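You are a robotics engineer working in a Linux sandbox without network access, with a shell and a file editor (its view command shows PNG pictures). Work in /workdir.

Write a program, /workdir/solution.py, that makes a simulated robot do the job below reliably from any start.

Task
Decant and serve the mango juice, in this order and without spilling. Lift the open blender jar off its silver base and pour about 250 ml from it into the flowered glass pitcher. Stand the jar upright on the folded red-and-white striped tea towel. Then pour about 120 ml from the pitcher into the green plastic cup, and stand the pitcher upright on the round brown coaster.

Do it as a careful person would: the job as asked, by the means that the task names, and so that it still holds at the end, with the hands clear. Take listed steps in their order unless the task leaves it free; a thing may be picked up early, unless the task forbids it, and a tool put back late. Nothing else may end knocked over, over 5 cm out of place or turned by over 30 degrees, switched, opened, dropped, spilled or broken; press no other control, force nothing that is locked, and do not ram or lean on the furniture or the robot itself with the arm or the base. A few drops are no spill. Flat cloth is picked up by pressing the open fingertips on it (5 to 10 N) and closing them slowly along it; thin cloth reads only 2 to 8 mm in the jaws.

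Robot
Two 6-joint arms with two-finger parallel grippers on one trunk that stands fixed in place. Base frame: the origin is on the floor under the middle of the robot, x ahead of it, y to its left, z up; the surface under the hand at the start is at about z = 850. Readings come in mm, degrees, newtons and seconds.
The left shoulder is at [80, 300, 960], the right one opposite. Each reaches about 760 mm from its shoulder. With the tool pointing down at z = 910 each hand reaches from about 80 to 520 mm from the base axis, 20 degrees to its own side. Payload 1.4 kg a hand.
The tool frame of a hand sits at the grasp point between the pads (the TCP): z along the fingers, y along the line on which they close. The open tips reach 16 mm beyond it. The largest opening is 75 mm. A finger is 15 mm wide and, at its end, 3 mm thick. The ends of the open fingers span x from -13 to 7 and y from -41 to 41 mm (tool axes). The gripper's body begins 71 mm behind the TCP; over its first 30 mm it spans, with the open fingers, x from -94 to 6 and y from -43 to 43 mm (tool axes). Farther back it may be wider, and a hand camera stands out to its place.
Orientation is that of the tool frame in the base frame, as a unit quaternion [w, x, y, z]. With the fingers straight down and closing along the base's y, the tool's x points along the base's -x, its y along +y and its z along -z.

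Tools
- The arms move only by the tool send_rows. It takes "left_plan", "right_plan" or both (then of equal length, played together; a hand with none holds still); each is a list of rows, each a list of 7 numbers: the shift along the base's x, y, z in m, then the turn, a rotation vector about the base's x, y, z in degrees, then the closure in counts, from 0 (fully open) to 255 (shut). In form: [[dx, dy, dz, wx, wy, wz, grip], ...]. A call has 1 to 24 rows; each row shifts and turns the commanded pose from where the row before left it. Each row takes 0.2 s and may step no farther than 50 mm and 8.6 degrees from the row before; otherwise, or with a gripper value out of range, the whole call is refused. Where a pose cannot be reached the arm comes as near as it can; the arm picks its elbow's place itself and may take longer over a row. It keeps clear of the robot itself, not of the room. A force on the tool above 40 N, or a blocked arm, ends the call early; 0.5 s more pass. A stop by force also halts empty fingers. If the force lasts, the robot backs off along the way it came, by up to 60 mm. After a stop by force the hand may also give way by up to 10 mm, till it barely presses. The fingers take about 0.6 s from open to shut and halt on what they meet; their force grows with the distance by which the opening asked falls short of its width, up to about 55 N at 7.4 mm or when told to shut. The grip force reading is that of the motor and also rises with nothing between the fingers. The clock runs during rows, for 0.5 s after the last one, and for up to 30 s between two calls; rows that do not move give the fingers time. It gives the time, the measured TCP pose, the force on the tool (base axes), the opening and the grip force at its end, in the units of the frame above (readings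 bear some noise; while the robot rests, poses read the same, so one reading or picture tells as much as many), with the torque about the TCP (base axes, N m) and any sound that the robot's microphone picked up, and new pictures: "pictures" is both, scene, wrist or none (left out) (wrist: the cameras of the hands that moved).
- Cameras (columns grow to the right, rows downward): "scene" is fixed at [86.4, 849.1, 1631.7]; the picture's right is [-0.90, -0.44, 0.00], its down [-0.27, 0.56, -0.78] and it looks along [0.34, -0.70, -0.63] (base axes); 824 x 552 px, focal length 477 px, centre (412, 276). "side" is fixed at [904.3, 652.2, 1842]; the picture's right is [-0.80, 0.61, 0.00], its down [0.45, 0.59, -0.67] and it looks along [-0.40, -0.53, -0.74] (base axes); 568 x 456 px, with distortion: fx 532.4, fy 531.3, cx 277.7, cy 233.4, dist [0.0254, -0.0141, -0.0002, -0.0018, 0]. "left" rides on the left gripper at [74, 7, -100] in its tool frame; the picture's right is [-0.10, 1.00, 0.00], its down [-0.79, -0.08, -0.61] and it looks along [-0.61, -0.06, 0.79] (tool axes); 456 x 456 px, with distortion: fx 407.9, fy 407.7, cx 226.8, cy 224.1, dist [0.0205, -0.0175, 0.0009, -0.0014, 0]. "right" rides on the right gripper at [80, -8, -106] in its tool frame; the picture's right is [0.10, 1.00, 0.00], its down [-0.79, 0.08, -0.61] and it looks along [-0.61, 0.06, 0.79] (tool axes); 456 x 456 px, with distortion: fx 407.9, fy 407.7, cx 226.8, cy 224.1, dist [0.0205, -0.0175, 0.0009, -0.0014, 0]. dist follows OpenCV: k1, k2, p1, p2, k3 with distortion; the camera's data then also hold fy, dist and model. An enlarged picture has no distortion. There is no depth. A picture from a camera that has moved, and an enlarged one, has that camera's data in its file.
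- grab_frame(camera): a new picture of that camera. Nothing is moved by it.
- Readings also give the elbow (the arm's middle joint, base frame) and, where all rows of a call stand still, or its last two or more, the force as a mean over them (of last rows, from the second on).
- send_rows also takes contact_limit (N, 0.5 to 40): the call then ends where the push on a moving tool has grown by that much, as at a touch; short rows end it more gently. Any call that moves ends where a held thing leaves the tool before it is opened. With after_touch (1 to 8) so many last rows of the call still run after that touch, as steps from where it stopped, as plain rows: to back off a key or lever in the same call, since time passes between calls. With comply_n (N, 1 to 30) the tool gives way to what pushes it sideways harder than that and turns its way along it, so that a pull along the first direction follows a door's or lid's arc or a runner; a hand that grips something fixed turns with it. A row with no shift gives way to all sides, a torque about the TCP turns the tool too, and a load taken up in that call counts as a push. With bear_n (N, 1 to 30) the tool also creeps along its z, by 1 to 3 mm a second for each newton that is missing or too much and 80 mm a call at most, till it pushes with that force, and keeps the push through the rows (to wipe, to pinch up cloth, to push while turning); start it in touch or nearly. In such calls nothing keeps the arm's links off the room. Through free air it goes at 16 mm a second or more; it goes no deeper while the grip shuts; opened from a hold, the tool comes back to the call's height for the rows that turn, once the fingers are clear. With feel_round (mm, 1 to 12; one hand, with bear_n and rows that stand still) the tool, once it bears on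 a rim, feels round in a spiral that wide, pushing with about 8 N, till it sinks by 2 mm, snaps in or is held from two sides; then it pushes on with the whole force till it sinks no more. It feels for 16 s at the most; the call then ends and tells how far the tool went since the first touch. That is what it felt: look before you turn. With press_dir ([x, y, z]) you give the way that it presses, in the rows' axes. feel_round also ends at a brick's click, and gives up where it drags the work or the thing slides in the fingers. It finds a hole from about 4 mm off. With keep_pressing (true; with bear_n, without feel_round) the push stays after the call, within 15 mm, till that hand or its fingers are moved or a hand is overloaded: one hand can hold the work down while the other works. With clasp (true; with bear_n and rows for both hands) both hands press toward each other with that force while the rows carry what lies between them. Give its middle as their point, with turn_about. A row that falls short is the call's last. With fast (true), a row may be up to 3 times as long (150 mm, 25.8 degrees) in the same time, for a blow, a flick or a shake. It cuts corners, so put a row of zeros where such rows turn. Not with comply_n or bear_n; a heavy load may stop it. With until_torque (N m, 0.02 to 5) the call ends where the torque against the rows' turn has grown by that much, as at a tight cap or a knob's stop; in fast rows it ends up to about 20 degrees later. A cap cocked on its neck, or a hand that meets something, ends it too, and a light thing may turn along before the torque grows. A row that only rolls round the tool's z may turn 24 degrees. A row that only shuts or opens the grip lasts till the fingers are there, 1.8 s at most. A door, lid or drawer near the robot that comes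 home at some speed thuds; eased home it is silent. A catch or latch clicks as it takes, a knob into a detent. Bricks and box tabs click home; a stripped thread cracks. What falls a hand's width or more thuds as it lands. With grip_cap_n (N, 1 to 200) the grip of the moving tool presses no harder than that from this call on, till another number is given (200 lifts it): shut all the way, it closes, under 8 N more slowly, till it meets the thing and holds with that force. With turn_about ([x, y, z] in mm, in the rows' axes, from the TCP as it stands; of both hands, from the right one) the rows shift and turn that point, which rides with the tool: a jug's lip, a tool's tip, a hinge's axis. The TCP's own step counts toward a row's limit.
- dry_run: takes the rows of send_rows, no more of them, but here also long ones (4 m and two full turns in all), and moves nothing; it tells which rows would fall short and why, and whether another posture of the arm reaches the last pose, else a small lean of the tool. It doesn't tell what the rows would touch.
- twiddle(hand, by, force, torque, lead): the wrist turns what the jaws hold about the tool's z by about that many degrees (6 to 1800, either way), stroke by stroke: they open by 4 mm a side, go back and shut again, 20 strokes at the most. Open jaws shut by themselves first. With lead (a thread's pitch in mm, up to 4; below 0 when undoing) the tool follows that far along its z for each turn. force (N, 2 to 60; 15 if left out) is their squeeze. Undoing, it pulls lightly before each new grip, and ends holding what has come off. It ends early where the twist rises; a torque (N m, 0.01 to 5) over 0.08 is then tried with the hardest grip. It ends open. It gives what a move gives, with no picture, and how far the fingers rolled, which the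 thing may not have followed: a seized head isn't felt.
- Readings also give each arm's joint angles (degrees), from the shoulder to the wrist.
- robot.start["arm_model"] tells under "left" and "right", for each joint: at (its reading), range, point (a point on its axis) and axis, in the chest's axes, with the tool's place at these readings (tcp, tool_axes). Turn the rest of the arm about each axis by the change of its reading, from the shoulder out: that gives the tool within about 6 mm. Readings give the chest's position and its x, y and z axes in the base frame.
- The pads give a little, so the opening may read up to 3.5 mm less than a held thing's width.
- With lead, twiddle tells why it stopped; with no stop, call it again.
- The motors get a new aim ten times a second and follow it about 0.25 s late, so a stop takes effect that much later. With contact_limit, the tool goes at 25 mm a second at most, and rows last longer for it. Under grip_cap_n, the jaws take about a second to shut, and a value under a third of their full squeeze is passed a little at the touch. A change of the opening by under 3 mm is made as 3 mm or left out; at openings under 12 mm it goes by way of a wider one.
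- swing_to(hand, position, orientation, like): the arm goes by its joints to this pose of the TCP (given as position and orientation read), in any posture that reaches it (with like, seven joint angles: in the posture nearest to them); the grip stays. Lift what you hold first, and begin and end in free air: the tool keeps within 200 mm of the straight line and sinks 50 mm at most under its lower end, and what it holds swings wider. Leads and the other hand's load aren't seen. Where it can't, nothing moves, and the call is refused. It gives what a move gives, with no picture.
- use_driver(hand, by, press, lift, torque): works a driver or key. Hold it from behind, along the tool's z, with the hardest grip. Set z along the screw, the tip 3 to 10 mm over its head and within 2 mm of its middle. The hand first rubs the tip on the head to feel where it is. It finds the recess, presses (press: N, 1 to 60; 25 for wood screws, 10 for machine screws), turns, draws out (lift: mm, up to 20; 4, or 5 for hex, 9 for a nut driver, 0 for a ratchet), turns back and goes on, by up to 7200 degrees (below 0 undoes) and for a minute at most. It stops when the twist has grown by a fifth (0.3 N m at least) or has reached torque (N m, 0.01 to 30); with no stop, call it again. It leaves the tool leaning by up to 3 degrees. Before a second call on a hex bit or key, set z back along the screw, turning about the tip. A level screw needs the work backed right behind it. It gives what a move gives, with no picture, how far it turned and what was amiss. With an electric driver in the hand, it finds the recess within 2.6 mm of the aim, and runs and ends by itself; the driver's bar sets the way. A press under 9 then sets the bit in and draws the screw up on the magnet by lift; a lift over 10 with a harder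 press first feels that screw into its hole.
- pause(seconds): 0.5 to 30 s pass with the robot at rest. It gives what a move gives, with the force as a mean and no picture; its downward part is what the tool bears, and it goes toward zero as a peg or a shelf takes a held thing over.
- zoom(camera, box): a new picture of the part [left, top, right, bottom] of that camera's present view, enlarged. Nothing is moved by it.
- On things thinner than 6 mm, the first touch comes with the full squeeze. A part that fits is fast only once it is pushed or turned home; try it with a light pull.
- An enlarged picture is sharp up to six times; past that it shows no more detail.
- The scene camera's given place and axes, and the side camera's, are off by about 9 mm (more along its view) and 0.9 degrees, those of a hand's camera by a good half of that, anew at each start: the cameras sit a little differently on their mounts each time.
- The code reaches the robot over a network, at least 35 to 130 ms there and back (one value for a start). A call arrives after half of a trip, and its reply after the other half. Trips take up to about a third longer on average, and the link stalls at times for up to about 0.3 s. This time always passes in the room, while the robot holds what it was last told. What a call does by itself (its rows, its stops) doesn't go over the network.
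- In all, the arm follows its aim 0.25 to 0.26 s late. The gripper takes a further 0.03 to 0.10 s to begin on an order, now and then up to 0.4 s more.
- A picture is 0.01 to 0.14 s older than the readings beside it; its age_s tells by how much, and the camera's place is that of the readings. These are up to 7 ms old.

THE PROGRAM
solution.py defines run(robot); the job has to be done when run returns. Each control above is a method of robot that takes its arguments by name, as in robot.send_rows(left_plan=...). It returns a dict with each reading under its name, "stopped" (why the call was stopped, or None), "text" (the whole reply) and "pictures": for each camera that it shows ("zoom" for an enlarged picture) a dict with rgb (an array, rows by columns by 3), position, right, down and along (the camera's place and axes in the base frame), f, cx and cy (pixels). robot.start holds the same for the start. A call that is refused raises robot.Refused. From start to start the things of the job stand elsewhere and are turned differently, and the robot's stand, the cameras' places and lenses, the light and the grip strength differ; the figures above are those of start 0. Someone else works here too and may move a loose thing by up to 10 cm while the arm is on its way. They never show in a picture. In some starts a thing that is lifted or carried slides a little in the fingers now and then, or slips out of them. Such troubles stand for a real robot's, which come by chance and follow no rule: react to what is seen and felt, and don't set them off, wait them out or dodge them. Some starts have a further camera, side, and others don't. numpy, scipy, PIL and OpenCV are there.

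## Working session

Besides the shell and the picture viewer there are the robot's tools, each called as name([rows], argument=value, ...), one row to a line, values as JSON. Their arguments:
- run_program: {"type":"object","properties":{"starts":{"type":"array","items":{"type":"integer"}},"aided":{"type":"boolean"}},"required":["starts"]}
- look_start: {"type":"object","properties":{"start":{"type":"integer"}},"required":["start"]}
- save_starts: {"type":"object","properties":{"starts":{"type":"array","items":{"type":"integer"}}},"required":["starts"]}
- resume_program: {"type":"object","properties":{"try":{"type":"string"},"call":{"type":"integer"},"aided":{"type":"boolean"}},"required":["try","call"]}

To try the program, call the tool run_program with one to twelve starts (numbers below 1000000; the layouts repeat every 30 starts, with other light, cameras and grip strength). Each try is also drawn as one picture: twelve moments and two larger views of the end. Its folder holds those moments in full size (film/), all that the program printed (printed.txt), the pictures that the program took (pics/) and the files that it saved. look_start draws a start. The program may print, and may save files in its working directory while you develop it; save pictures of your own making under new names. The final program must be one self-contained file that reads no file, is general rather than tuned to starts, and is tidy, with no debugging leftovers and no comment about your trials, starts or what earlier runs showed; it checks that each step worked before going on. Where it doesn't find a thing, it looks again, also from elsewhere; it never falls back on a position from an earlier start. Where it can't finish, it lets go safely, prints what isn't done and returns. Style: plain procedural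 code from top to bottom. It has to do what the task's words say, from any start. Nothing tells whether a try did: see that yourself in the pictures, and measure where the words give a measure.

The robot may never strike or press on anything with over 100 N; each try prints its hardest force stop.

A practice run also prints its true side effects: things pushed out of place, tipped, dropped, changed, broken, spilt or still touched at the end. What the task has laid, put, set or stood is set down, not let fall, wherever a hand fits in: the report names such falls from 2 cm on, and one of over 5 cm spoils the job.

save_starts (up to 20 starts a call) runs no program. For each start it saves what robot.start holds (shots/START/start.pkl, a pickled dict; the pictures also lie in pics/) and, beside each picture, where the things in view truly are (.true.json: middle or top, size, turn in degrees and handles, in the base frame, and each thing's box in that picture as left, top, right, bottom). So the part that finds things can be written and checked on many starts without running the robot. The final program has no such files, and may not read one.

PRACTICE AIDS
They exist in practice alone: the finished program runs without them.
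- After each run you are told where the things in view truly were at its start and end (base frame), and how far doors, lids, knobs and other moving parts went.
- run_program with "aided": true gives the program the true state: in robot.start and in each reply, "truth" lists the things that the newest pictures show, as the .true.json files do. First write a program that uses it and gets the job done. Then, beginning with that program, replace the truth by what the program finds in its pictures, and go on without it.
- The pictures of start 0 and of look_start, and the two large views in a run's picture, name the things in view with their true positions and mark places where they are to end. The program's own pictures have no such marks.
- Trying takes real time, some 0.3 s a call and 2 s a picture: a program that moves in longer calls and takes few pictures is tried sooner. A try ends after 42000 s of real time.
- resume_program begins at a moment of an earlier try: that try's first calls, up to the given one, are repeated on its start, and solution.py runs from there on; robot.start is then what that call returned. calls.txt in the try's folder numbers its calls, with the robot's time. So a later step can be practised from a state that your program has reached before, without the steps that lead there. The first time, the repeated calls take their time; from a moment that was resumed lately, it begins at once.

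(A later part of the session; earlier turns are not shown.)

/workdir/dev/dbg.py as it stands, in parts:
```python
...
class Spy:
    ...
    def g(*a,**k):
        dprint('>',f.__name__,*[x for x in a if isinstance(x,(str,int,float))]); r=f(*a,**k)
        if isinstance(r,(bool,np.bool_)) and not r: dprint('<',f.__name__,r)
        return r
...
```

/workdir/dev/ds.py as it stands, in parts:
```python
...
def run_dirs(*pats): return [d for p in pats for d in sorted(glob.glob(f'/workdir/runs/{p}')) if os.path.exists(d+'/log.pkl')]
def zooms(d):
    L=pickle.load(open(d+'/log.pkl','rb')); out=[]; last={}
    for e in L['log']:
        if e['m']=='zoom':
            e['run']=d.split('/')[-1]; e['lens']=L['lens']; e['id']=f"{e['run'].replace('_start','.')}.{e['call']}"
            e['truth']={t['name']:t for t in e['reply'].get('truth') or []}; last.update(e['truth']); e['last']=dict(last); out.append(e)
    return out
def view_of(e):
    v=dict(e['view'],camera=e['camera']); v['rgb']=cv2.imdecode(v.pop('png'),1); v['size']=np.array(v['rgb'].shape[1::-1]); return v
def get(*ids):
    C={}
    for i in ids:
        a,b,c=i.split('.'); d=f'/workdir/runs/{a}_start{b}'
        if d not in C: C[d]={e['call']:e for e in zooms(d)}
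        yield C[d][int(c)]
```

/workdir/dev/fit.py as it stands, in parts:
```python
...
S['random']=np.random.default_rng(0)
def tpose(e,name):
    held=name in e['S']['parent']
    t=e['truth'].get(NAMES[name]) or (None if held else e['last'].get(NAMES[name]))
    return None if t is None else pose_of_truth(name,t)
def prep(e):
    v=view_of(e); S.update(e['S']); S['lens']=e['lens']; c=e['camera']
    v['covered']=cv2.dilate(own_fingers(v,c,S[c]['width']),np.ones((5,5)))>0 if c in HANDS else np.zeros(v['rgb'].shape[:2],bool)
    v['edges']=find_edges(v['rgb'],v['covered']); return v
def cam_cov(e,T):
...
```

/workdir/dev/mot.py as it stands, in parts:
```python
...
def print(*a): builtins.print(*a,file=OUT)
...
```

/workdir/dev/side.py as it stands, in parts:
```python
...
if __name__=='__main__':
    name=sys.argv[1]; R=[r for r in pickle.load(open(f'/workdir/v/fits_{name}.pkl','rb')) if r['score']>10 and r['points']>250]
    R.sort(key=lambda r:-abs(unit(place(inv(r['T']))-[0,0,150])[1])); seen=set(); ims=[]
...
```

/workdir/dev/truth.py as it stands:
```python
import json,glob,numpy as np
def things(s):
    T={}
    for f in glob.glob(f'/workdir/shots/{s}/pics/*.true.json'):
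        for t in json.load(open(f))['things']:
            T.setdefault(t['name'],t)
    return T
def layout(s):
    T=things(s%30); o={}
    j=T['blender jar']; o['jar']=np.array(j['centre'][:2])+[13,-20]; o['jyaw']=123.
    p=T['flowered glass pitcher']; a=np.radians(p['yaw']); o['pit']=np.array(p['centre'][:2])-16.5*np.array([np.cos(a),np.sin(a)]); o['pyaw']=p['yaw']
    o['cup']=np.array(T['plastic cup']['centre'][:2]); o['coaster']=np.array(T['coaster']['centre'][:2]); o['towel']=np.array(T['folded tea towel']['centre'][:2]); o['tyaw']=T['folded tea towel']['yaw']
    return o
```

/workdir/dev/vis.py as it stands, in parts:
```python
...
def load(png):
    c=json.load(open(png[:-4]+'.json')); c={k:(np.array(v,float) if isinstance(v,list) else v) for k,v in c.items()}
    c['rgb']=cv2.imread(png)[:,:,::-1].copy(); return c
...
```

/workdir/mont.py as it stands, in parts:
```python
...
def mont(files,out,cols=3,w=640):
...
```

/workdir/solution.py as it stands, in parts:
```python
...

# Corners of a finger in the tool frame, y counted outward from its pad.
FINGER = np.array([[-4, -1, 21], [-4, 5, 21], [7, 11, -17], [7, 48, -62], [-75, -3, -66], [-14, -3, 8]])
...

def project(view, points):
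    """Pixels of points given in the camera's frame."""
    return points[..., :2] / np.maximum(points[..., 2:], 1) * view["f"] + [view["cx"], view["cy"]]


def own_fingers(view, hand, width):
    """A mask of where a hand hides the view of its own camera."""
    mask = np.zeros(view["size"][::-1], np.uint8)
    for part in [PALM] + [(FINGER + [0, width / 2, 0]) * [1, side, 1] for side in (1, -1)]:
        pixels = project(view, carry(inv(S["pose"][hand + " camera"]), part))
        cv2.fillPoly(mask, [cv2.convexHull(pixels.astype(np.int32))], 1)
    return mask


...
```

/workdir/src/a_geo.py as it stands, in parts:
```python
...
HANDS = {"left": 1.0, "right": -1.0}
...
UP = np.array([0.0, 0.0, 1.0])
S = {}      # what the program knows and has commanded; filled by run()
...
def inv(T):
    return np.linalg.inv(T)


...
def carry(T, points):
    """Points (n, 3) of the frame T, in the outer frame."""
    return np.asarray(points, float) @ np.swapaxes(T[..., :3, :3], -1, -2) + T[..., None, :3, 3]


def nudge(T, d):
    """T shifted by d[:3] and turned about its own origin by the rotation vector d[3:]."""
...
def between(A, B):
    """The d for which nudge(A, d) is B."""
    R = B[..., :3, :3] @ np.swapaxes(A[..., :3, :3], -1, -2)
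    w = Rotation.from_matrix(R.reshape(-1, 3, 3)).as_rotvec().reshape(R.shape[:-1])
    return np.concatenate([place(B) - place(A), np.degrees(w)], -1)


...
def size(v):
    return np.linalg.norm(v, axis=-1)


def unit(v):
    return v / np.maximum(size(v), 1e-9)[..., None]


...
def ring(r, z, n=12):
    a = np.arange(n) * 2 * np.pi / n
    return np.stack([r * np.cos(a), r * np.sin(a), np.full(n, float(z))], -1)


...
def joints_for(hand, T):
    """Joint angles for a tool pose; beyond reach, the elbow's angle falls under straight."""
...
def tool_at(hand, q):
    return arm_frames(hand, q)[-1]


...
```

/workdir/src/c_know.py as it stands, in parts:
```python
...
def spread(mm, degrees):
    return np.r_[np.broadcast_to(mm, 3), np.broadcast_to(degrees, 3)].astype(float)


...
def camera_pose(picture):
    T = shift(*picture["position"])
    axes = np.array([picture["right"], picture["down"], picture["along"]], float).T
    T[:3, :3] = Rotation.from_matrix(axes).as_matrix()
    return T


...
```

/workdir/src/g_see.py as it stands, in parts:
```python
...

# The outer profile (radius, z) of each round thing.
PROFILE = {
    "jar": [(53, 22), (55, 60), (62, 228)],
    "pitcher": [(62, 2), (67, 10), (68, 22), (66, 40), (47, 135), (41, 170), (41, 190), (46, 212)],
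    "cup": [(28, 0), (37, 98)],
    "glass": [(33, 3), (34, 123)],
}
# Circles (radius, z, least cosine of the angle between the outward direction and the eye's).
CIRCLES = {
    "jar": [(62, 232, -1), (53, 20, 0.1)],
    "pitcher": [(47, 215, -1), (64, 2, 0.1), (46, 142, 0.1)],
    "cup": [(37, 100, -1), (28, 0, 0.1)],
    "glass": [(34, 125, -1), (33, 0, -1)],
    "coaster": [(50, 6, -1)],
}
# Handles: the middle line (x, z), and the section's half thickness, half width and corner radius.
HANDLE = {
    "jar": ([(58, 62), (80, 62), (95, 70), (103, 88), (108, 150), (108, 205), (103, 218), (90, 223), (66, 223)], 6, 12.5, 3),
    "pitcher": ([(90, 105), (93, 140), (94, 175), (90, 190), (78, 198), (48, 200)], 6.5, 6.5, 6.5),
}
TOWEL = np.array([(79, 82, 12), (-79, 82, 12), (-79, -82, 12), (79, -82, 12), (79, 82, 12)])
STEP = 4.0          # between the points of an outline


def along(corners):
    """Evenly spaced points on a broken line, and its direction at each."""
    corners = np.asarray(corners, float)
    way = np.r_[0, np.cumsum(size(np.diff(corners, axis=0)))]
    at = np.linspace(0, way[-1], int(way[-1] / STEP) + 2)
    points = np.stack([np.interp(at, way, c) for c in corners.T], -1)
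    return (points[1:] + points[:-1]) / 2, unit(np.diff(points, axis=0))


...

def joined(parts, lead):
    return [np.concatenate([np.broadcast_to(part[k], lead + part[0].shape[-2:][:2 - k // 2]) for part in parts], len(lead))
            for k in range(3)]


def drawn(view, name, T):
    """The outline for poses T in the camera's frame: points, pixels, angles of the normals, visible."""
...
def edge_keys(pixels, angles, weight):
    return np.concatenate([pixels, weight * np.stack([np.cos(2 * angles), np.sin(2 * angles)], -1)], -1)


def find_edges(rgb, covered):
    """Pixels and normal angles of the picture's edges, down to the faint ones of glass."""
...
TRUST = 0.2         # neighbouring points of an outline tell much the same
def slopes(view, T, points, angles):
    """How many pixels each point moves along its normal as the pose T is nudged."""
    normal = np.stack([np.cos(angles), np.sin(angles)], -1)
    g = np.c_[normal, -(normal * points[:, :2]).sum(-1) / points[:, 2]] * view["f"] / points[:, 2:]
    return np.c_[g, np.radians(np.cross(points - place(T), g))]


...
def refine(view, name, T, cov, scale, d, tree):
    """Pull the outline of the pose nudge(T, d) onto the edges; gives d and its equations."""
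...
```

View /workdir/v/m.jpg

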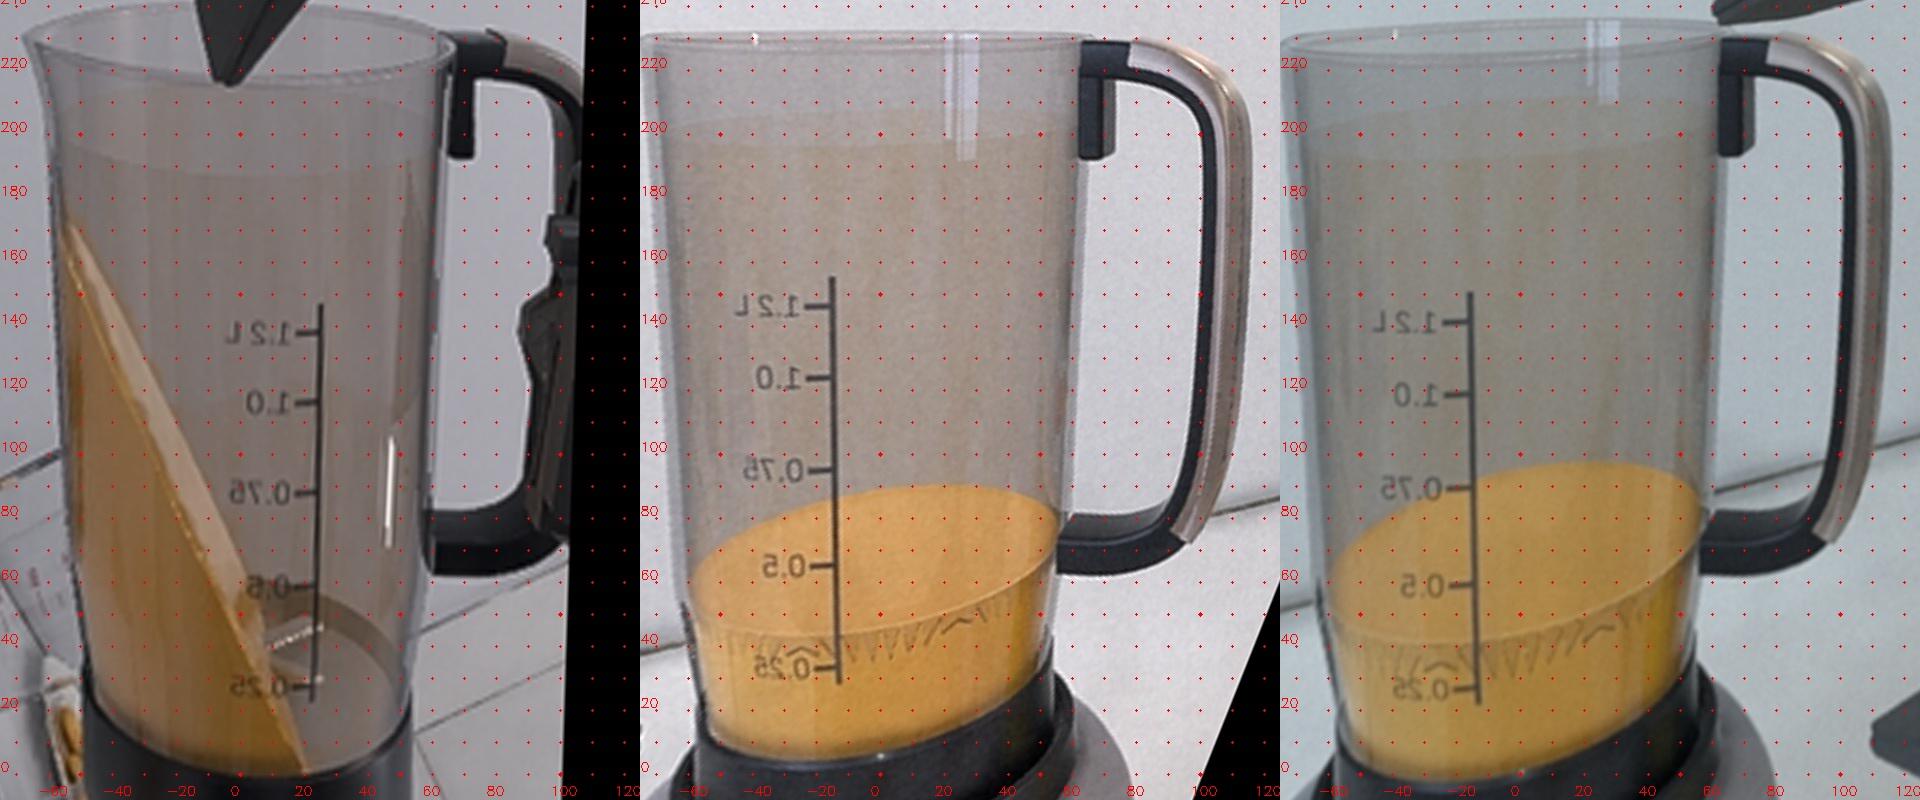

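```bash
cd /workdir && python - <<'E'
s=open('src/g_see.py').read()
a=s.index('# The outer profile'); b=s.index('TOWEL =')
s=s[:a]+'''# The outer profile (radius, z) of each round thing.
PROFILE = {
    "jar": [(52, 28), (55, 50), (57, 80), (61, 170), (63, 228)],
    "pitcher": [(63, 2), (67, 9), (68, 22), (66, 42), (56, 95), (46, 140), (42, 170), (43, 190), (48, 208)],
    "cup": [(28, 0), (37, 98)],
    "glass": [(33, 3), (34, 123)],
}
# Circles (radius, z, least cosine of the angle between the outward direction and the eye's).
CIRCLES = {
    "jar": [(63, 231, -1), (52, 28, 0.1)],
    "pitcher": [(64, 2, 0.1), (46, 141, -1)],
    "cup": [(37, 100, -1), (28, 0, 0.1)],
    "glass": [(34, 125, -1), (33, 0, -1)],
    "coaster": [(50, 6, -1)],
}
BEAD = [(51, 213, 2.5)]
SPOUT = {"jar": [(5, 0.8)], "pitcher": [(8, 0.8)]}
# Handles: the middle line (x, z), and the section's half thickness, half width and corner radius.
HANDLE = {
    "jar": [(58, 72, 6, 12.5, 3), (84, 73, 6, 12.5, 3), (94, 78, 6, 12.5, 3), (100, 90, 6, 12.5, 3), (104, 120, 6, 12.5, 3), (107, 160, 6, 12.5, 3), (108, 195, 6, 12.5, 3),
            (105, 210, 6, 12.5, 3), (98, 219, 6, 12.5, 3), (86, 223, 6, 12.5, 3), (68, 224, 6, 12.5, 3)],
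    "pitcher": [(88, 88, 6.5, 6.5, 6.5), (90, 120, 7, 7, 7), (91, 155, 8, 8, 8), (89, 174, 8, 8, 8), (82, 185, 8, 8, 8), (70, 189, 8, 8, 8), (48, 190, 8, 8, 8)],
}
'''+s[b:]
a=s.index('def along('); b=s.index('def joined(')
s=s[:a]+'''def along(corners, axes=3):
    """Evenly spaced points on a broken line and its direction; further columns are interpolated."""
    corners = np.asarray(corners, float)
    way = np.r_[0, np.cumsum(size(np.diff(corners[:, :axes], axis=0)))]
    at = np.linspace(0, way[-1], int(way[-1] / STEP) + 2)
    points = np.stack([np.interp(at, way, c) for c in corners.T], -1)
    return (points[1:] + points[:-1]) / 2, unit(np.diff(points[:, :axes], axis=0))


def circle(name, r, z):
    """Points and directions round a thing; near the top they take in the spout."""
    points = ring(r, z, int(2 * np.pi * r / STEP))
    if z > 200:
        (out, begin), = SPOUT[name]
        points[:, 0] -= out * np.clip((-points[:, 0] / r - begin) / (1 - begin), 0, 1) ** 2
    return points, unit(np.roll(points, -1, 0) - np.roll(points, 1, 0))


def outline(name, eye):
    """The edges of a thing as seen from eyes (..., 3) in its frame: points, directions, visible."""
    eye, parts = eye[..., None, :], []
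    far, bearing = size(eye[..., :2]), np.arctan2(eye[..., 1], eye[..., 0])
    if name in PROFILE:
        (r, z), (dr, dz) = (a.T for a in along(PROFILE[name]))
        cosine = (r + (eye[..., 2] - z) * dr / dz) / far
        for side in (1, -1):
            a = bearing + side * np.arccos(np.clip(cosine, -1, 1))
            out = np.stack([np.cos(a), np.sin(a), 0 * a], -1)
            parts.append((out * r[:, None] + z[:, None] * UP, out * dr[:, None] + dz[:, None] * UP, abs(cosine) < 0.9))
    for r, z, least in CIRCLES.get(name, []):
        points, ahead = circle(name, r, z)
        parts.append((points, ahead, (unit(points[:, :2]) * unit(eye[..., :2] - points[:, :2])).sum(-1) >= least))
    if name == "pitcher":
        (r, z, bead), = BEAD
        points, ahead = circle(name, r, z)
        sides = np.where(np.arange(len(points)) % 2, bead, -bead)[:, None]
        parts.append((points + sides * unit(np.cross(ahead, points - eye)), ahead, True))
    if name in HANDLE:
        line, ahead = along(np.insert(HANDLE[name], 1, 0, 1))
        points, (thick, wide, corner) = line[:, :3], line.T[3:, :, None]
        across, aside = ahead[:, ::-1] * [1, 0, -1], unit(np.cross(ahead, points - eye))
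        reach = (corner * aside + (thick - corner) * np.tanh(8 * (aside * across).sum(-1))[..., None] * across
                 + (wide - corner) * np.tanh(8 * aside[..., 1:2]) * [0, 1, 0])
        ray = unit(eye - points)
        flat = unit(ray[..., :2])
        behind = (abs(points[:, 0] * flat[..., 1]) < 45) & (flat[..., 0] < 0) & (name == "pitcher")
        seen = (abs((ray * ahead).sum(-1)) < 0.93) & ~behind
        parts += [(points + side * reach, ahead, seen) for side in (1, -1)]
    if name == "towel":
        parts.append((*along(TOWEL), True))
    return joined(parts, eye.shape[:-2])


'''+s[b:]
open('src/g_see.py','w').write(s)
E
cat > dev/shape.py <<'E'
"refine model parameters on the stored fits"
from fit import *
import fit as G
name=sys.argv[1]; iters=int(sys.argv[2])
R=[r for r in pickle.load(open(f'/workdir/v/fits_{name}.pkl','rb')) if r['edges'] is not None and r['scale']>0.8 and not r['held']]
rng=np.random.default_rng(0); rng.shuffle(R); R=R[:300]
tabs={}
for k in('PROFILE','CIRCLES','HANDLE','SPOUT'):
    D_=getattr(G,k)
    if name in D_: D_[name]=np.array(D_[name],float); tabs[k]=D_[name]
if name=='pitcher': G.BEAD=np.array(G.BEAD,float); tabs['BEAD']=G.BEAD
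# parameter = (list of (table,index,coef), prior sigma)
P=[]
for i in range(len(tabs.get('PROFILE',[]))): P.append(([('PROFILE',(i,0),1)],2))
for i in range(len(tabs['CIRCLES'])): P+=[([('CIRCLES',(i,0),1)],2),([('CIRCLES',(i,1),1)],2)]
if 'SPOUT' in tabs: P+=[([('SPOUT',(0,0),1)],2),([('SPOUT',(0,1),.02)],2)]
if 'BEAD' in tabs: P+=[([('BEAD',(0,j),1)],2) for j in range(3)]
if 'HANDLE' in tabs:
    Hd=tabs['HANDLE']; t=unit(np.gradient(Hd[:,:2],axis=0))
    for i in range(len(Hd)):
        P.append(([('HANDLE',(i,0),t[i,1]),('HANDLE',(i,1),-t[i,0])],2))
        P.append(([('HANDLE',(i,j),1) for j in((2,3,4) if name=='pitcher' else(2,))],1))
    if name=='jar': P+=[([('HANDLE',(slice(None),3),1)],1),([('HANDLE',(slice(None),4),1)],1)]
def bump(p,h):
    for k,i,c in p[0]: tabs[k][i]+=c*h
for r in R:
    r['v']=dict(f=r['f'],cx=r['cx'],cy=r['cy'],size=r['size'],edges=r['edges'],covered=np.zeros(r['size'][::-1],bool))
    if r['camera'] in HANDS:
        e=None
    r['tree']=cKDTree(edge_keys(*r['edges'],5*max(r['scale'],.9)))
for it in range(iters):
    A=np.diag([1/p[1]**2 for p in P]); b=np.zeros(len(P)); data=[]; tot=0
    for r in R:
        v=r['v']; sc=r['scale']; d,*_=refine(v,name,r['T0'],r['cov'],sc,r['d'],r['tree']); r['d']=d; T=nudge(r['T0'],d)
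        pts,px,an,seen=drawn(v,name,T); dist,nr=r['tree'].query(edge_keys(px,an,5*max(sc,.9))); n=np.stack([np.cos(an),np.sin(an)],-1)
        off=((v['edges'][0][nr]-px)*n).sum(-1); reach=sc*(2 if it<iters/2 else 1.2)
        w=seen*np.exp(-.25*(dist/(reach+sc))**2-.15*(off/reach)**2)*np.sqrt(TRUST)/sc; tot+=(seen*np.exp(-.5*(off/sc/.7)**2)*(dist<2.5*sc)).sum()/seen.sum()
        data.append([T,px,n,off*w,w,slopes(v,T,pts,an)*w[:,None],[]])
    for p in P:
        bump(p,1e-4)
        for r,D_ in zip(R,data):
            px=drawn(r['v'],name,D_[0])[1]; D_[6].append(((px-D_[1])*D_[2]).sum(-1)/1e-4*D_[4] if px.shape==D_[1].shape else 0*D_[4])
        bump(p,-1e-4)
    for r,(T,px,n,res,w,J,K) in zip(R,data):
        K=np.array(K).T; Ci=inv(r['cov']); M=inv(J.T@J+Ci); g=J.T@res-Ci@r['d']
        A+=K.T@K-K.T@J@M@J.T@K; b+=K.T@res-K.T@J@M@g
    x=np.linalg.solve(A,b)
    for p,h in zip(P,x): bump(p,1.6*h)
    print(it,round(tot/len(R),3),np.abs(x).max().round(2),flush=True)
for k,t in tabs.items(): print(k,[tuple(float(round(a,2 if k=='SPOUT' else 1)) for a in row) for row in t])
for c in(True,False): print('mean d',np.median([r['d'] for r in R if (r['camera'] in HANDS)==c],0),'obj',np.median([between(np.eye(4),inv(r['T0'])@nudge(r['T0'],r['d'])) for r in R if (r['camera'] in HANDS)==c],0))
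E
export OMP_NUM_THREADS=1; python dev/fitall.py pitcher,jar,cup '011*' '012*'; (python dev/shape.py jar 10 > v/jar.txt & python dev/shape.py pitcher 10 > v/pit.txt; wait); python dev/shape.py cup 8 | tail -5; cat v/jar.txt v/pit.txt
```

```text
pitcher True 645 [-0.3  4.2  9.1 16.1 19.7]
pitcher False 509 [-12.3   4.4  14.2  20.8  25.7]
jar True 492 [ 0.3  4.5  8.7 14.8 23.3]
jar False 421 [ 4.8  7.6 13.6 20.3 26.9]
cup True 343 [-5.8  2.5 15.4 26.4 29.3]
cup False 366 [-6.1  9.5 18.6 27.3 30.5]
7 0.769 0.01
PROFILE [(27.2, 0.0), (36.2, 98.0)]
CIRCLES [(35.8, 103.5, -1.0), (27.9, 3.0, 0.1)]
mean d [-7.4  4.5  2.2 -0.6 -0.6  0.4] obj [-10.4   0.7   1.2   0.2   0.9  -0.3]
mean d [-1.7  2.1 -1.5 -0.4 -0.  -0.1] obj [-0.8  0.2 -2.  -0.1  0.1  0.1]
0 0.583 3.9
1 0.634 1.16
2 0.656 0.88
3 0.662 0.38
4 0.664 0.25
5 0.664 0.17
6 0.665 0.14
7 0.665 0.1
8 0.664 0.12
9 0.664 0.06
PROFILE [(50.3, 28.0), (50.7, 50.0), (55.5, 80.0), (59.6, 170.0), (62.7, 228.0)]
CIRCLES [(62.4, 234.9, -1.0), (48.6, 38.5, 0.1)]
HANDLE [(57.8, 76.3, 5.3, 10.4, 2.0), (83.2, 78.1, 5.4, 10.4, 2.0), (89.4, 82.4, 5.7, 10.4, 2.0), (97.9, 90.5, 6.5, 10.4, 2.0), (103.7, 120.0, 6.5, 10.4, 2.0), (106.1, 160.1, 6.6, 10.4, 2.0), (106.9, 195.0, 6.6, 10.4, 2.0), (105.7, 210.3, 6.6, 10.4, 2.0), (99.0, 220.5, 6.7, 10.4, 2.0), (86.6, 226.8, 6.8, 10.4, 2.0), (68.2, 227.5, 5.3, 10.4, 2.0)]
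SPOUT [(5.22, 0.87)]
mean d [-0.7 -0.1 -0.4  0.3 -0.1  0. ] obj [-0.1  0.4 -1.3  0.4 -0.5 -0.2]
mean d [-2.6  3.1 -0.9 -0.3  0.  -0. ] obj [-0.4 -3.4 -1.9 -0.1 -0.  -0. ]
0 0.467 2.31
1 0.499 1.59
2 0.514 0.45
3 0.52 0.32
4 0.523 0.19
5 0.524 0.19
6 0.527 0.15
7 0.528 0.24
8 0.528 0.15
9 0.528 0.1
PROFILE [(65.1, 2.0), (67.0, 9.0), (70.1, 22.0), (67.8, 42.0), (56.6, 95.0), (47.0, 140.0), (42.6, 170.0), (43.8, 190.0), (48.8, 208.0)]
CIRCLES [(67.1, 9.0, 0.1), (45.4, 143.4, -1.0)]
HANDLE [(85.7, 88.1, 5.9, 5.9, 5.9), (88.5, 120.1, 6.9, 6.9, 6.9), (90.1, 155.0, 8.0, 8.0, 8.0), (88.2, 173.8, 8.8, 8.8, 8.8), (82.3, 185.4, 9.1, 9.1, 9.1), (70.4, 191.4, 9.4, 9.4, 9.4), (48.1, 191.6, 10.0, 10.0, 10.0)]
SPOUT [(9.09, 0.74)]
BEAD [(50.3, 216.1, 2.2)]
mean d [-1.2 -0.1  2.7  0.1 -0.1  0.8] obj [-1.1 -2.3  2.4 -0.5  0.6 -0.4]
mean d [-2.1  3.2 -1.9 -0.2 -0.1 -0.1] obj [-2.4  3.8 -2.7  0.1  0.   0.1]
```

```bash
cd /workdir && python - <<'E'
s=open('src/g_see.py').read()
a=s.index('# The outer profile'); b=s.index('TOWEL =')
s=s[:a]+'''# The outer profile (radius, z) of each round thing.
PROFILE = {
    "jar": [(50, 6), (50.5, 36), (51, 48), (55.5, 78), (59.6, 167), (62.7, 225)],
    "pitcher": [(68.5, 16), (68.5, 26), (67, 40), (56.3, 92), (46.8, 137), (42.4, 167), (43.6, 187), (48.6, 205)],
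    "cup": [(27.3, 0), (36.2, 98)],
    "glass": [(33, 3), (34, 123)],
}
# Circles (radius, z, radius of the rounding, side from which the far half shows or 0 for both).
CIRCLES = {
    "jar": [(62.4, 232, 0, 0), (48.6, 35.8, 0, -1), (50, 0, 0, -1)],
    "pitcher": [(56, 12, 12, -1), (45.2, 141, 0, 0), (50, 213.6, 2.2, 0), (50, 213.6, -2.2, 0)],
    "cup": [(35.8, 100, 0, 1), (27.9, 0, 0, -1)],
    "glass": [(34, 125, 0, 0), (33, 0, 0, 0)],
    "coaster": [(50, 6, 0, 0)],
}
SPOUT = {"jar": [(5.2, 0.87)], "pitcher": [(9, 0.74)]}
# Handles: the middle line (x, z), and the section's half thickness, half width and corner radius.
HANDLE = {
    "jar": [(58, 73.6, 5.3, 10.4, 2), (80, 74.5, 5.4, 10.4, 2), (91, 79.5, 5.7, 10.4, 2), (98.5, 90, 6.5, 10.4, 2), (103.7, 117, 6.5, 10.4, 2), (106.1, 157, 6.6, 10.4, 2), (106.9, 192, 6.6, 10.4, 2),
            (105.7, 207.6, 6.6, 10.4, 2), (99, 217.8, 6.7, 10.4, 2), (86.6, 224, 6.8, 10.4, 2), (68, 224.8, 5.3, 10.4, 2)],
    "pitcher": [(85.7, 86, 5.9, 5.9, 5.9), (88.5, 117.6, 6.9, 6.9, 6.9), (90, 152.5, 8, 8, 8), (88.2, 171.3, 8.8, 8.8, 8.8), (82.3, 183, 9.1, 9.1, 9.1), (70.4, 189, 9.4, 9.4, 9.4), (48, 189, 10, 10, 10)],
}
'''+s[b:]
a=s.index('    for r, z, least in CIRCLES'); b=s.index('    if name in HANDLE')
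s=s[:a]+'''    for r, z, rounding, open_side in CIRCLES.get(name, []):
        points, ahead = (a[::2] if abs(rounding) > 1 and z > 200 else a for a in circle(name, r, z))
        near = (unit(points[:, :2]) * unit(eye[..., :2] - points[:, :2])).sum(-1) > 0.1
        seen = near | (open_side * (eye[..., 2] - z) >= 0) & (rounding < 5)
        parts.append((points + rounding * unit(np.cross(ahead, eye - points)), ahead, seen))
'''+s[b:]
open('src/g_see.py','w').write(s)
s=open('dev/shape.py').read()
s=s.replace("if name=='pitcher': G.BEAD=np.array(G.BEAD,float); tabs['BEAD']=G.BEAD\n","")
s=s.replace("for i in range(len(tabs['CIRCLES'])): P+=[([('CIRCLES',(i,0),1)],2),([('CIRCLES',(i,1),1)],2)]","""top={'jar':0,'cup':0}.get(name)
for i in range(len(tabs['CIRCLES'])):
    if name=='pitcher' and i==0: P+=[([('CIRCLES',(i,0),1)],2),([('CIRCLES',(i,1),1),('CIRCLES',(i,2),1),('CIRCLES',(i,0),-1)],2)]
    elif name=='pitcher' and i==2: P+=[([('CIRCLES',(slice(2,4),0),1)],2),([('CIRCLES',(2,2),1),('CIRCLES',(3,2),-1),('CIRCLES',(slice(2,4),1),-1)],2)]
    elif name=='pitcher' and i==3: pass
    else: P+=[([('CIRCLES',(i,0),1)],2)]+([([('CIRCLES',(i,1),1)],2)] if i!=top and tabs['CIRCLES'][i,1] else [])""")
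s=s.replace(" and not r['held']]"," and (name=='jar' or not r['held'])]")
open('dev/shape.py','w').write(s)
E
cat > dev/fingfit.py <<'E'
from fit import *
from scipy.optimize import least_squares
from scipy.sparse import lil_matrix
items=[]
for d in run_dirs('011*','012*'):
    Z=[e for e in zooms(d) if e['camera'] in HANDS]
    for h in HANDS:
        for lo,hi,n in((70,80,2),(38,46,2),(8,16,1)):
            c=[e for e in Z if e['camera']==h and lo<e['S'][h]['width']<hi and e['view']['f']<520]
            for e in c[:n]:
                v=view_of(e); g=cv2.GaussianBlur(v['rgb'].max(-1),(0,0),1)
                px,an=find_edges(v['rgb'],np.zeros(g.shape,bool)); n_=np.stack([np.cos(an),np.sin(an)],-1)
                a,b=[g[tuple(np.clip(px+k*n_,0,455).astype(int).T[::-1])].astype(float) for k in(3,-3)]
                k=(np.minimum(a,b)<85)&(np.abs(a-b)>45); px,an=px[k],an[k]
                items.append(dict(e=e,v=v,key=(e['run'],h),w=e['S'][h]['width'],M=e['S']['pose'][h+' camera'],px=px,tree=cKDTree(edge_keys(px,an,15))))
keys=sorted({i['key'] for i in items}); print(len(items),len(keys))
L=[np.array([(-4,0,20),(-14,0,8),(-35,0,-17),(-65,0,-54)],float),np.array([(-3,3,20),(3,7,0),(7,13,-20),(7,28,-42),(7,42,-58)],float)]
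x0=np.concatenate([l.ravel() for l in L]); nx=len(x0)
def lines(x): return x[:12].reshape(-1,3),x[12:nx].reshape(-1,3)
t=np.linspace(.1,.9,6)[:,None,None]
def model(x,it):
    T=inv(nudge(it['M'],x[nx+6*keys.index(it['key']):][:6])); P=[];Q=[]
    for l in lines(x):
        for s in(1,-1):
            c=(l+[0,it['w']/2,0])*[1,s,1]; p=(c[:-1]+t*(c[1:]-c[:-1])); P.append(p.reshape(-1,3)); Q.append((p+.01*(c[1:]-c[:-1])).reshape(-1,3))
    a,b=[project(it['v'],carry(T,np.concatenate(z))) for z in(P,Q)]; return a,np.arctan2((b-a)[:,0],-(b-a)[:,1])
x=np.r_[x0,np.zeros(6*len(keys))]; sig=np.r_[np.full(nx,2.),np.tile(spread(3,.4),len(keys))]; mean=x.copy()
for reach in(20,20,15,15,10,10,8,6,4,3,2,2,1.5,1.5):
    A=np.diag(1/sig**2); g=(mean-x)/sig**2; good=[]
    for it in items:
        p,an=model(x,it); dist,nr=it['tree'].query(edge_keys(p,an,15)); n=np.stack([np.cos(an),np.sin(an)],-1); off=((it['px'][nr]-p)*n).sum(-1)
        ins=(p>3).all(-1)&(p<453).all(-1); w=ins*np.exp(-.25*(dist/(reach+2))**2)/reach*.5; good.append((abs(off)<1.5)[ins&(dist<4)].sum()/ins.sum())
        idx=np.r_[np.arange(nx),nx+6*keys.index(it['key'])+np.arange(6)]; J=[]
        for j in idx: y=x.copy(); y[j]+=.01; J.append(((model(y,it)[0]-p)*n).sum(-1)/.01*w)
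        J=np.array(J); A[np.ix_(idx,idx)]+=J@J.T; g[idx]+=J@(off*w)
    x+=np.linalg.solve(A,g); mean[:nx]=x[:nx]; print(reach,np.mean(good).round(2),end='; ')
for l in lines(x): print(l.tolist().__repr__() if 0 else l.round(1).tolist())
E_=x[nx:].reshape(-1,6); print(E_.mean(0),E_.std(0).round(2))
ims=[]
for it in items[3::29][:4]:
    im=it['v']['rgb'][:,:,::-1].copy()
    for p in model(x,it)[0]: cv2.circle(im,tuple(p.astype(int)),1,(0,0,255),-1)
    ims.append(im)
mont(ims,'/workdir/v/m.jpg',4,456)
E
export OMP_NUM_THREADS=1; (python dev/shape.py jar 8 | tail -7 > v/jar.txt;  python dev/shape.py cup 6 | tail -5 >> v/jar.txt) & (python dev/shape.py pitcher 8 | tail -7 > v/pit.txt; python dev/fingfit.py); wait;  cat v/jar.txt v/pit.txt; python - <<'E'
import sys; sys.path.insert(0,'dev')
from truth import *
for k,t in things(0).items():
    if k in('blender jar','flowered glass pitcher','plastic cup','coaster','folded tea towel','drinking glass'): print(k,t['size'],t.get('handles'),t['centre'])
E
```

```text
112 28
20 0.04; 20 0.15; 15 0.27; 15 0.36; 10 0.37; 10 0.47; 8 0.48; 6 0.53; 4 0.59; 3 0.64; 2 0.67; 2 0.69; 1.5 0.69; 1.5 0.7; [[-3.3, 0.3, 19.4], [-17.0, 0.1, 4.7], [-35.3, 1.2, -16.4], [-67.9, 3.4, -51.5]]
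[[4.6, 2.0, 21.5], [4.8, 6.7, -6.1], [4.6, 7.8, -11.2], [5.9, 24.2, -53.2], [4.6, 24.4, -72.4]]
[-0.   0.2  0.  -0.   0.   0. ] [5.1 2.9 4.5 0.3 0.2 0.2]
7 0.585 0.01
PROFILE [(50.6, 6.0), (50.5, 36.0), (51.4, 48.0), (55.8, 78.0), (59.8, 167.0), (62.8, 225.0)]
CIRCLES [(62.5, 232.0, 0.0, 0.0), (49.6, 35.5, 0.0, -1.0), (49.7, 0.0, 0.0, -1.0)]
HANDLE [(58.0, 72.7, 5.5, 10.6, 2.3), (80.2, 73.6, 5.5, 10.6, 2.3), (91.3, 79.1, 6.2, 10.6, 2.3), (99.2, 89.8, 6.8, 10.6, 2.3), (104.1, 117.0, 6.6, 10.6, 2.3), (106.5, 157.0, 6.6, 10.6, 2.3), (107.2, 192.0, 6.6, 10.6, 2.3), (106.0, 207.7, 6.6, 10.6, 2.3), (98.8, 217.6, 6.7, 10.6, 2.3), (86.6, 224.0, 6.6, 10.6, 2.3), (68.0, 224.7, 5.3, 10.6, 2.3)]
SPOUT [(5.01, 0.87)]
mean d [-1.3  1.7  0.2 -0.  -0.   0.2] obj [ 1.8 -2.   0.9  0.  -0.3 -0. ]
mean d [-4.2  1.  -1.  -0.1 -0.1  0. ] obj [-0.8 -2.1 -0.7 -0.1  0.  -0. ]
5 0.765 0.0
PROFILE [(27.6, 0.0), (36.6, 98.0)]
CIRCLES [(35.9, 100.0, 0.0, 1.0), (28.3, 0.0, 0.0, -1.0)]
mean d [-4.4  6.4  2.5 -0.6 -0.6  0.3] obj [-11.   -0.3   4.    0.2   0.9  -0.3]
mean d [-2.  -0.4 -1.6 -0.4 -0.  -0. ] obj [ 0.1 -1.5  0.1 -0.1  0.1  0.1]
7 0.523 0.07
PROFILE [(69.0, 16.0), (69.9, 26.0), (67.6, 40.0), (56.7, 92.0), (47.1, 137.0), (42.7, 167.0), (43.7, 187.0), (48.6, 205.0)]
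CIRCLES [(57.2, 11.2, 11.2, -1.0), (45.2, 140.7, 0.0, 0.0), (50.2, 213.6, 2.2, 0.0), (50.2, 213.6, -2.2, 0.0)]
HANDLE [(85.8, 86.0, 6.0, 6.0, 6.0), (88.5, 117.6, 6.9, 6.9, 6.9), (90.2, 152.5, 8.0, 8.0, 8.0), (88.3, 171.3, 8.8, 8.8, 8.8), (82.3, 183.0, 9.1, 9.1, 9.1), (70.4, 188.9, 9.4, 9.4, 9.4), (48.0, 189.2, 10.0, 10.0, 10.0)]
SPOUT [(8.74, 0.73)]
mean d [-0.9  1.5  2.4 -0.1 -0.2  0.8] obj [-1.7 -2.8  5.1 -0.5  0.6 -0.4]
mean d [-2.2  0.8 -2.2 -0.  -0.1 -0.1] obj [-2.4  3.7 -0.6  0.1 -0.   0.1]
blender jar [176.0, 124.0, 232.0] [[733.0, 238.0, 1150.0]] [777.0, 170.0, 1116.0]
flowered glass pitcher [169.0, 136.0, 216.0] [[645.0, 108.0, 990.0]] [571.0, 101.0, 958.0]
folded tea towel [158.0, 164.0, 17.0] None [456.0, 447.0, 858.0]
plastic cup [74.0, 72.0, 100.0] None [534.0, -171.0, 900.0]
coaster [100.0, 100.0, 6.0] None [368.0, 126.0, 853.0]
drinking glass [68.0, 66.0, 125.0] None [625.0, -300.0, 912.0]
```

View /workdir/v/m.jpg

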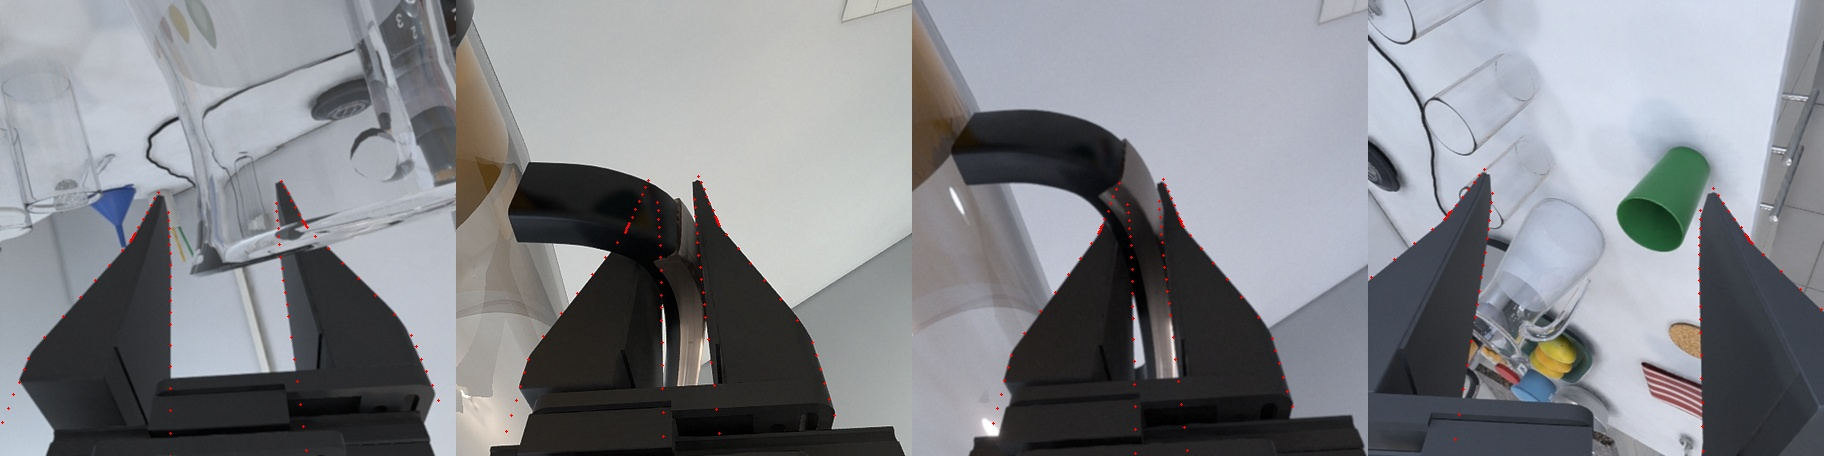

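```bash
cd /workdir && python - <<'E'
s=open('src/g_see.py').read()
a=s.index('# The outer profile'); b=s.index('TOWEL =')
s=s[:a]+'''# The outer profile (radius, z) of each round thing.
PROFILE = {
    "jar": [(50.6, 6), (50.5, 36), (51.4, 48), (55.8, 78), (59.8, 167), (62.8, 225)],
    "pitcher": [(69, 16), (69.7, 26), (67.6, 40), (56.7, 92), (47.1, 137), (42.7, 167), (43.7, 187), (48.6, 205)],
    "cup": [(27.7, 0), (36.5, 98)],
    "glass": [(33, 3), (34, 123)],
}
# Circles (radius, z, radius of the rounding, side from which the far half shows or 0 for both).
CIRCLES = {
    "jar": [(62.5, 232, 0, 0), (49.6, 35.5, 0, -1), (49.7, 0, 0, -1)],
    "pitcher": [(57.2, 11.2, 11.2, -1), (45.2, 140.7, 0, 0), (50.2, 213.6, 2.2, 0), (50.2, 213.6, -2.2, 0)],
    "cup": [(35.9, 100, 0, 1), (28.2, 0, 0, -1)],
    "glass": [(34, 125, 0, 0), (33, 0, 0, 0)],
    "coaster": [(50, 6, 0, 0)],
}
SPOUT = {"jar": [(5, 0.87)], "pitcher": [(8.7, 0.73)]}
# Handles: the middle line (x, z), and the section's half thickness, half width and corner radius.
HANDLE = {
    "jar": [(x, z, thick, 10.6, 2.3) for x, z, thick in [
        (58, 72.7, 5.5), (80, 73.6, 5.5), (91.3, 79, 6.2), (99.2, 90, 6.8), (104.1, 117, 6.6), (106.5, 157, 6.6),
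        (107.2, 192, 6.6), (106, 207.7, 6.6), (98.8, 217.6, 6.7), (86.6, 224, 6.6), (68, 224.7, 5.3)]],
    "pitcher": [(x, z, r, r, r) for x, z, r in [
        (85.8, 86, 6), (88.5, 118, 6.9), (90.2, 152, 8), (88.3, 171, 8.8), (82.3, 183, 9.1), (70, 189, 9.4), (48, 189, 10)]],
}
'''+s[b:]
s=s.replace('''    if name == "towel":
        parts.append((*along(TOWEL), True))
''','''    if name == "towel":
        parts.append((*along(TOWEL), True))
    if name == "fingers":
        parts += [(*along(edge), True) for side in (1, -1) for edge in finger_edges(side, 75)]
''')
open('src/g_see.py','w').write(s)
s=open('src/f_view.py').read()
a=s.index('# Corners of a finger'); b=s.index('def project')
s=s[:a]+'''# The inner and the outer edge of a finger as its camera sees them, y counted outward from the pad.
FINGER_EDGES = (np.array([(-3.3, 0.3, 19.4), (-17, 0.1, 4.7), (-35.3, 1.2, -16.4), (-60, 2.8, -43)]),
                np.array([(4.6, 2, 21.5), (4.7, 7.2, -9), (5.9, 24.2, -53.2)]))
PALM = np.array([[8, -70, -61], [8, 70, -61], [8, 70, -85], [8, -70, -85]])


def finger_edges(side, width):
    return [(edge + [0, width / 2, 0]) * [1, side, 1] for edge in FINGER_EDGES]


'''+s[b:]
a=s.index('    for part in [PALM]'); b=s.index('    return mask')
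s=s[:a]+'''    parts = [PALM]
    for side in (1, -1):
        inner, outer = finger_edges(side, width)
        parts.append(np.vstack([inner, inner[-1] - [20, 0, 28], outer[-1] - [0, 0, 25], outer[::-1]]))
    for part in parts:
        cv2.fillPoly(mask, [project(view, carry(inv(S["pose"][hand + " camera"]), part)).astype(np.int32)], 1)
'''+s[b:]
open('src/f_view.py','w').write(s)
s=open('dev/fingfit.py').read()
s=s.replace("ims=[]\n","pickle.dump({k:nudge(next(i for i in items if i['key']==k)['M'],E_[j]) for j,k in enumerate(keys)},open('/workdir/v/mounts.pkl','wb'))\nims=[]\n")
s=s.replace("L=[np.array([(-4,0,20),(-14,0,8),(-35,0,-17),(-65,0,-54)],float),np.array([(-3,3,20),(3,7,0),(7,13,-20),(7,28,-42),(7,42,-58)],float)]","L=list(FINGER_EDGES)").replace("np.full(nx,2.),np.tile(spread(3,.4)","np.full(nx,.01),np.tile(spread(4.5,.4)")
open('dev/fingfit.py','w').write(s)
s=open('dev/fit.py').read()
s=s.replace("c=e['camera']\n    v['covered']","c=e['camera']\n    if (e['run'],c) in MOUNTS: S['pose'][c+' camera']=MOUNTS[e['run'],c]\n    v['covered']").replace("def tpose","MOUNTS=pickle.load(open('/workdir/v/mounts.pkl','rb')) if os.path.exists('/workdir/v/mounts.pkl') else {}\ndef tpose")
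open('dev/fit.py','w').write(s)
s=open('dev/fitall.py').read()
s=s.replace("T0=T,","T0=T,read={h:e['S']['pose'][h+' reading'] for h in HANDS},load={h:e['S'][h]['load'] for h in HANDS},lag={h:e['S'][h]['lag'] for h in HANDS},holder=e['S']['parent'].get(name),run=e['run'],C=camera_pose(v),")
open('dev/fitall.py','w').write(s)
E
export OMP_NUM_THREADS=1; python dev/fingfit.py | tail -1;  python dev/fitall.py pitcher,jar,cup '011*' '012*'
cat > dev/armerr.py <<'E'
from fit import *
from scipy.optimize import least_squares
R=sum([pickle.load(open(f'/workdir/v/fits_{n}.pkl','rb')) for n in('jar','pitcher','cup')],[])
R=[r for r in R if r['camera'] in HANDS and r['score']>9 and r['points']>100 and not r['held'] and (r['run'],r['camera']) in MOUNTS and 'let_go' not in r['stack'] and 'stand' not in r['stack']]
from collections import defaultdict
G=defaultdict(list)
for r in R:
    r.pop('edges'); h=r['camera']; r['q']=joints_for(h,r['read'][h]); r['M']=MOUNTS[r['run'],h]
    r['L']=np.linalg.cholesky(inv(inv(r['info']+np.eye(6)*1e-4)+np.diag(spread(1,.6)**2))).T
    if not any(np.abs(o['q']-r['q']).max()<1 and o['name']==r['name'] for o in G[r['run'],h]): G[r['run'],h].append(r)
OWN=np.r_[np.array([-30,0,-110])*7.,7.]
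def resid(rs,h,x,kind):
    out=[]
    for r in rs:
        q=r['q']+x[:6]
        if kind>=2: q=q+x[12:18]*r['lag'][h]
        T=r['read'][h]@inv(tool_at(h,r['q']))@tool_at(h,q)
        if kind==0: T=nudge(np.eye(4),x[:6]*0)@r['read'][h]@nudge(np.eye(4),x[:6]*[2,2,2,1,1,1])
        out.append(r['L']@between(r['T'],inv(T@nudge(r['M'],x[6:12]*[1,1,1,.3,.3,.3]))@r['W']))
    return np.concatenate(out)
for kind in(0,1,2):
    tot=[];X=[]
    for (run,h),rs in G.items():
        if len(rs)<6: continue
        s=least_squares(lambda x:np.r_[resid(rs,h,x,kind),x[:6]/3,x[6:12]/1.5,x[12:]/.5],np.zeros(18),loss='soft_l1',f_scale=2)
        res=resid(rs,h,s.x,kind); tot.append(res); X.append(s.x)
        if kind==1: print(run,h,len(rs),s.x[:6],s.x[6:12],np.sqrt(np.mean(res**2)).round(2))
    tot=np.concatenate(tot); X=np.array(X); print('kind',kind,np.sqrt(np.mean(tot**2)).round(2),np.median(abs(tot)).round(2),'\n mean',X.mean(0),'\n std',X.std(0))
E
python dev/armerr.py
```

```text
[ 0.1  0.2  0.4 -0.  -0.   0. ] [5.  2.8 4.5 0.3 0.1 0.2]
pitcher True 645 [ 0.1  5.5 12.7 19.3 23.1]
pitcher False 504 [-11.7   6.4  16.9  24.8  30.9]
jar True 500 [ 2.1  6.8 13.7 32.2 40.9]
jar False 424 [ 6.9 14.2 27.1 35.6 41.6]
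cup True 342 [-5.7  4.5 15.8 26.9 30.5]
cup False 366 [-5.7 10.  20.7 29.5 32.8]
kind 0 3.33 1.12 
 mean [ 1.4 -0.1 -0.6  0.2 -0.2 -0.8  0.1 -0.  -0.1  0.   0.  -0.   0.   0.   0.   0.   0.   0. ] 
 std [3.7 0.9 2.3 1.4 0.9 1.7 0.3 0.1 0.2 0.1 0.2 0.1 0.  0.  0.  0.  0.  0. ]
011_start0 right 10 [-0.7  0.7 -1.   2.2 -1.7 -3.8] [ 1.9  0.1 -0.1  0.5  0.3 -0.4] 0.86
011_start0 left 7 [-0.2  0.2 -0.5  1.1 -0.1 -0.8] [ 0.7 -0.9  0.8 -0.8 -0.4  0.7] 0.88
011_start3 left 6 [ 0.  -1.2  1.6 -1.4  0.2 -0.4] [ 0.8 -0.3 -1.8 -0.9 -0.5  0.3] 0.75
012_start1 right 14 [ 0.4  0.3 -0.2  0.4  1.1 -2.8] [ 4.   0.3 -1.5 -0.2 -1.5 -0.5] 1.04
012_start10 left 8 [ 0.3  1.8 -2.1  2.9  1.  -2.8] [-0.5 -0.4  0.4  0.8 -0.1  0.4] 1.16
012_start13 left 7 [-0.2  3.2 -3.9  5.   1.4  1.9] [-1.2 -1.5 -0.8  0.2  0.7  0.7] 1.41
012_start16 left 8 [-0.7  0.  -0.6  0.5 -1.1  2.1] [ 1.5 -0.7 -0.7 -1.1 -2.3  0.4] 0.86
012_start16 right 6 [-1.   1.9 -1.8  2.6 -1.  -1.9] [-0.9  1.5 -1.5 -0.2 -0.7 -1.1] 1.13
012_start18 left 10 [ 0.6  0.8 -1.4  1.7  2.3  2.2] [ 1.2 -1.2 -0.4 -0.1 -0.6  0.6] 0.89
012_start2 right 11 [-0.4  0.5  0.2  0.7 -0.1 -0.9] [-0.1 -0.6 -0.1 -1.5  0.2  0.3] 1.07
012_start22 right 12 [ 0.6 -1.   0.7 -1.7  0.8  0.4] [ 2.7 -0.3 -4.   0.  -0.5  0.2] 0.81
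012_start23 right 9 [ 1.  -0.8  0.6 -1.6  1.2 -2.6] [ 2.3 -0.6 -3.4 -0.3 -0.7  0.2] 0.99
012_start29 right 11 [ 0.8 -0.5  0.1 -0.4  1.6 -0.2] [ 4.2 -0.3 -0.8  0.5 -1.4  0. ] 0.88
012_start5 left 10 [-0.5 -0.3  0.4  0.1 -1.3 -0.5] [ 3.4 -1.3 -1.6 -1.6 -0.7  0.9] 0.97
012_start5 right 6 [ 1.1 -1.2  1.8 -3.2  1.5  0.2] [  1.3   0.5 -10.2  -0.    0.2  -0.4] 1.04
012_start8 right 12 [ 0.   0.1 -0.   0.1 -0.2 -1.7] [ 2.4  0.1 -0.1 -0.1 -0.9 -0.3] 1.0
012_start18 right 7 [ 0.1 -0.4  0.9 -1.5 -0.1 -1. ] [ 2.4 -0.5 -3.9  0.2 -1.5  0.2] 0.64
kind 1 0.97 0.55 
 mean [ 0.1  0.2 -0.3  0.4  0.3 -0.7  1.5 -0.4 -1.7 -0.3 -0.6  0.1  0.   0.   0.   0.   0.   0. ] 
 std [0.6 1.2 1.4 2.  1.1 1.7 1.6 0.7 2.5 0.7 0.7 0.5 0.  0.  0.  0.  0.  0. ]
kind 2 0.8 0.48 
 mean [ 0.   0.1 -0.3  0.6  0.2 -0.9  1.5 -0.5 -0.9 -0.3 -0.8  0.2 -0.1  0.1 -0.   0.  -0.1 -0.1] 
 std [0.6 1.2 1.1 1.8 1.  1.7 1.3 0.6 1.6 0.7 0.8 0.4 0.1 0.2 0.1 0.2 0.2 0.2]
```

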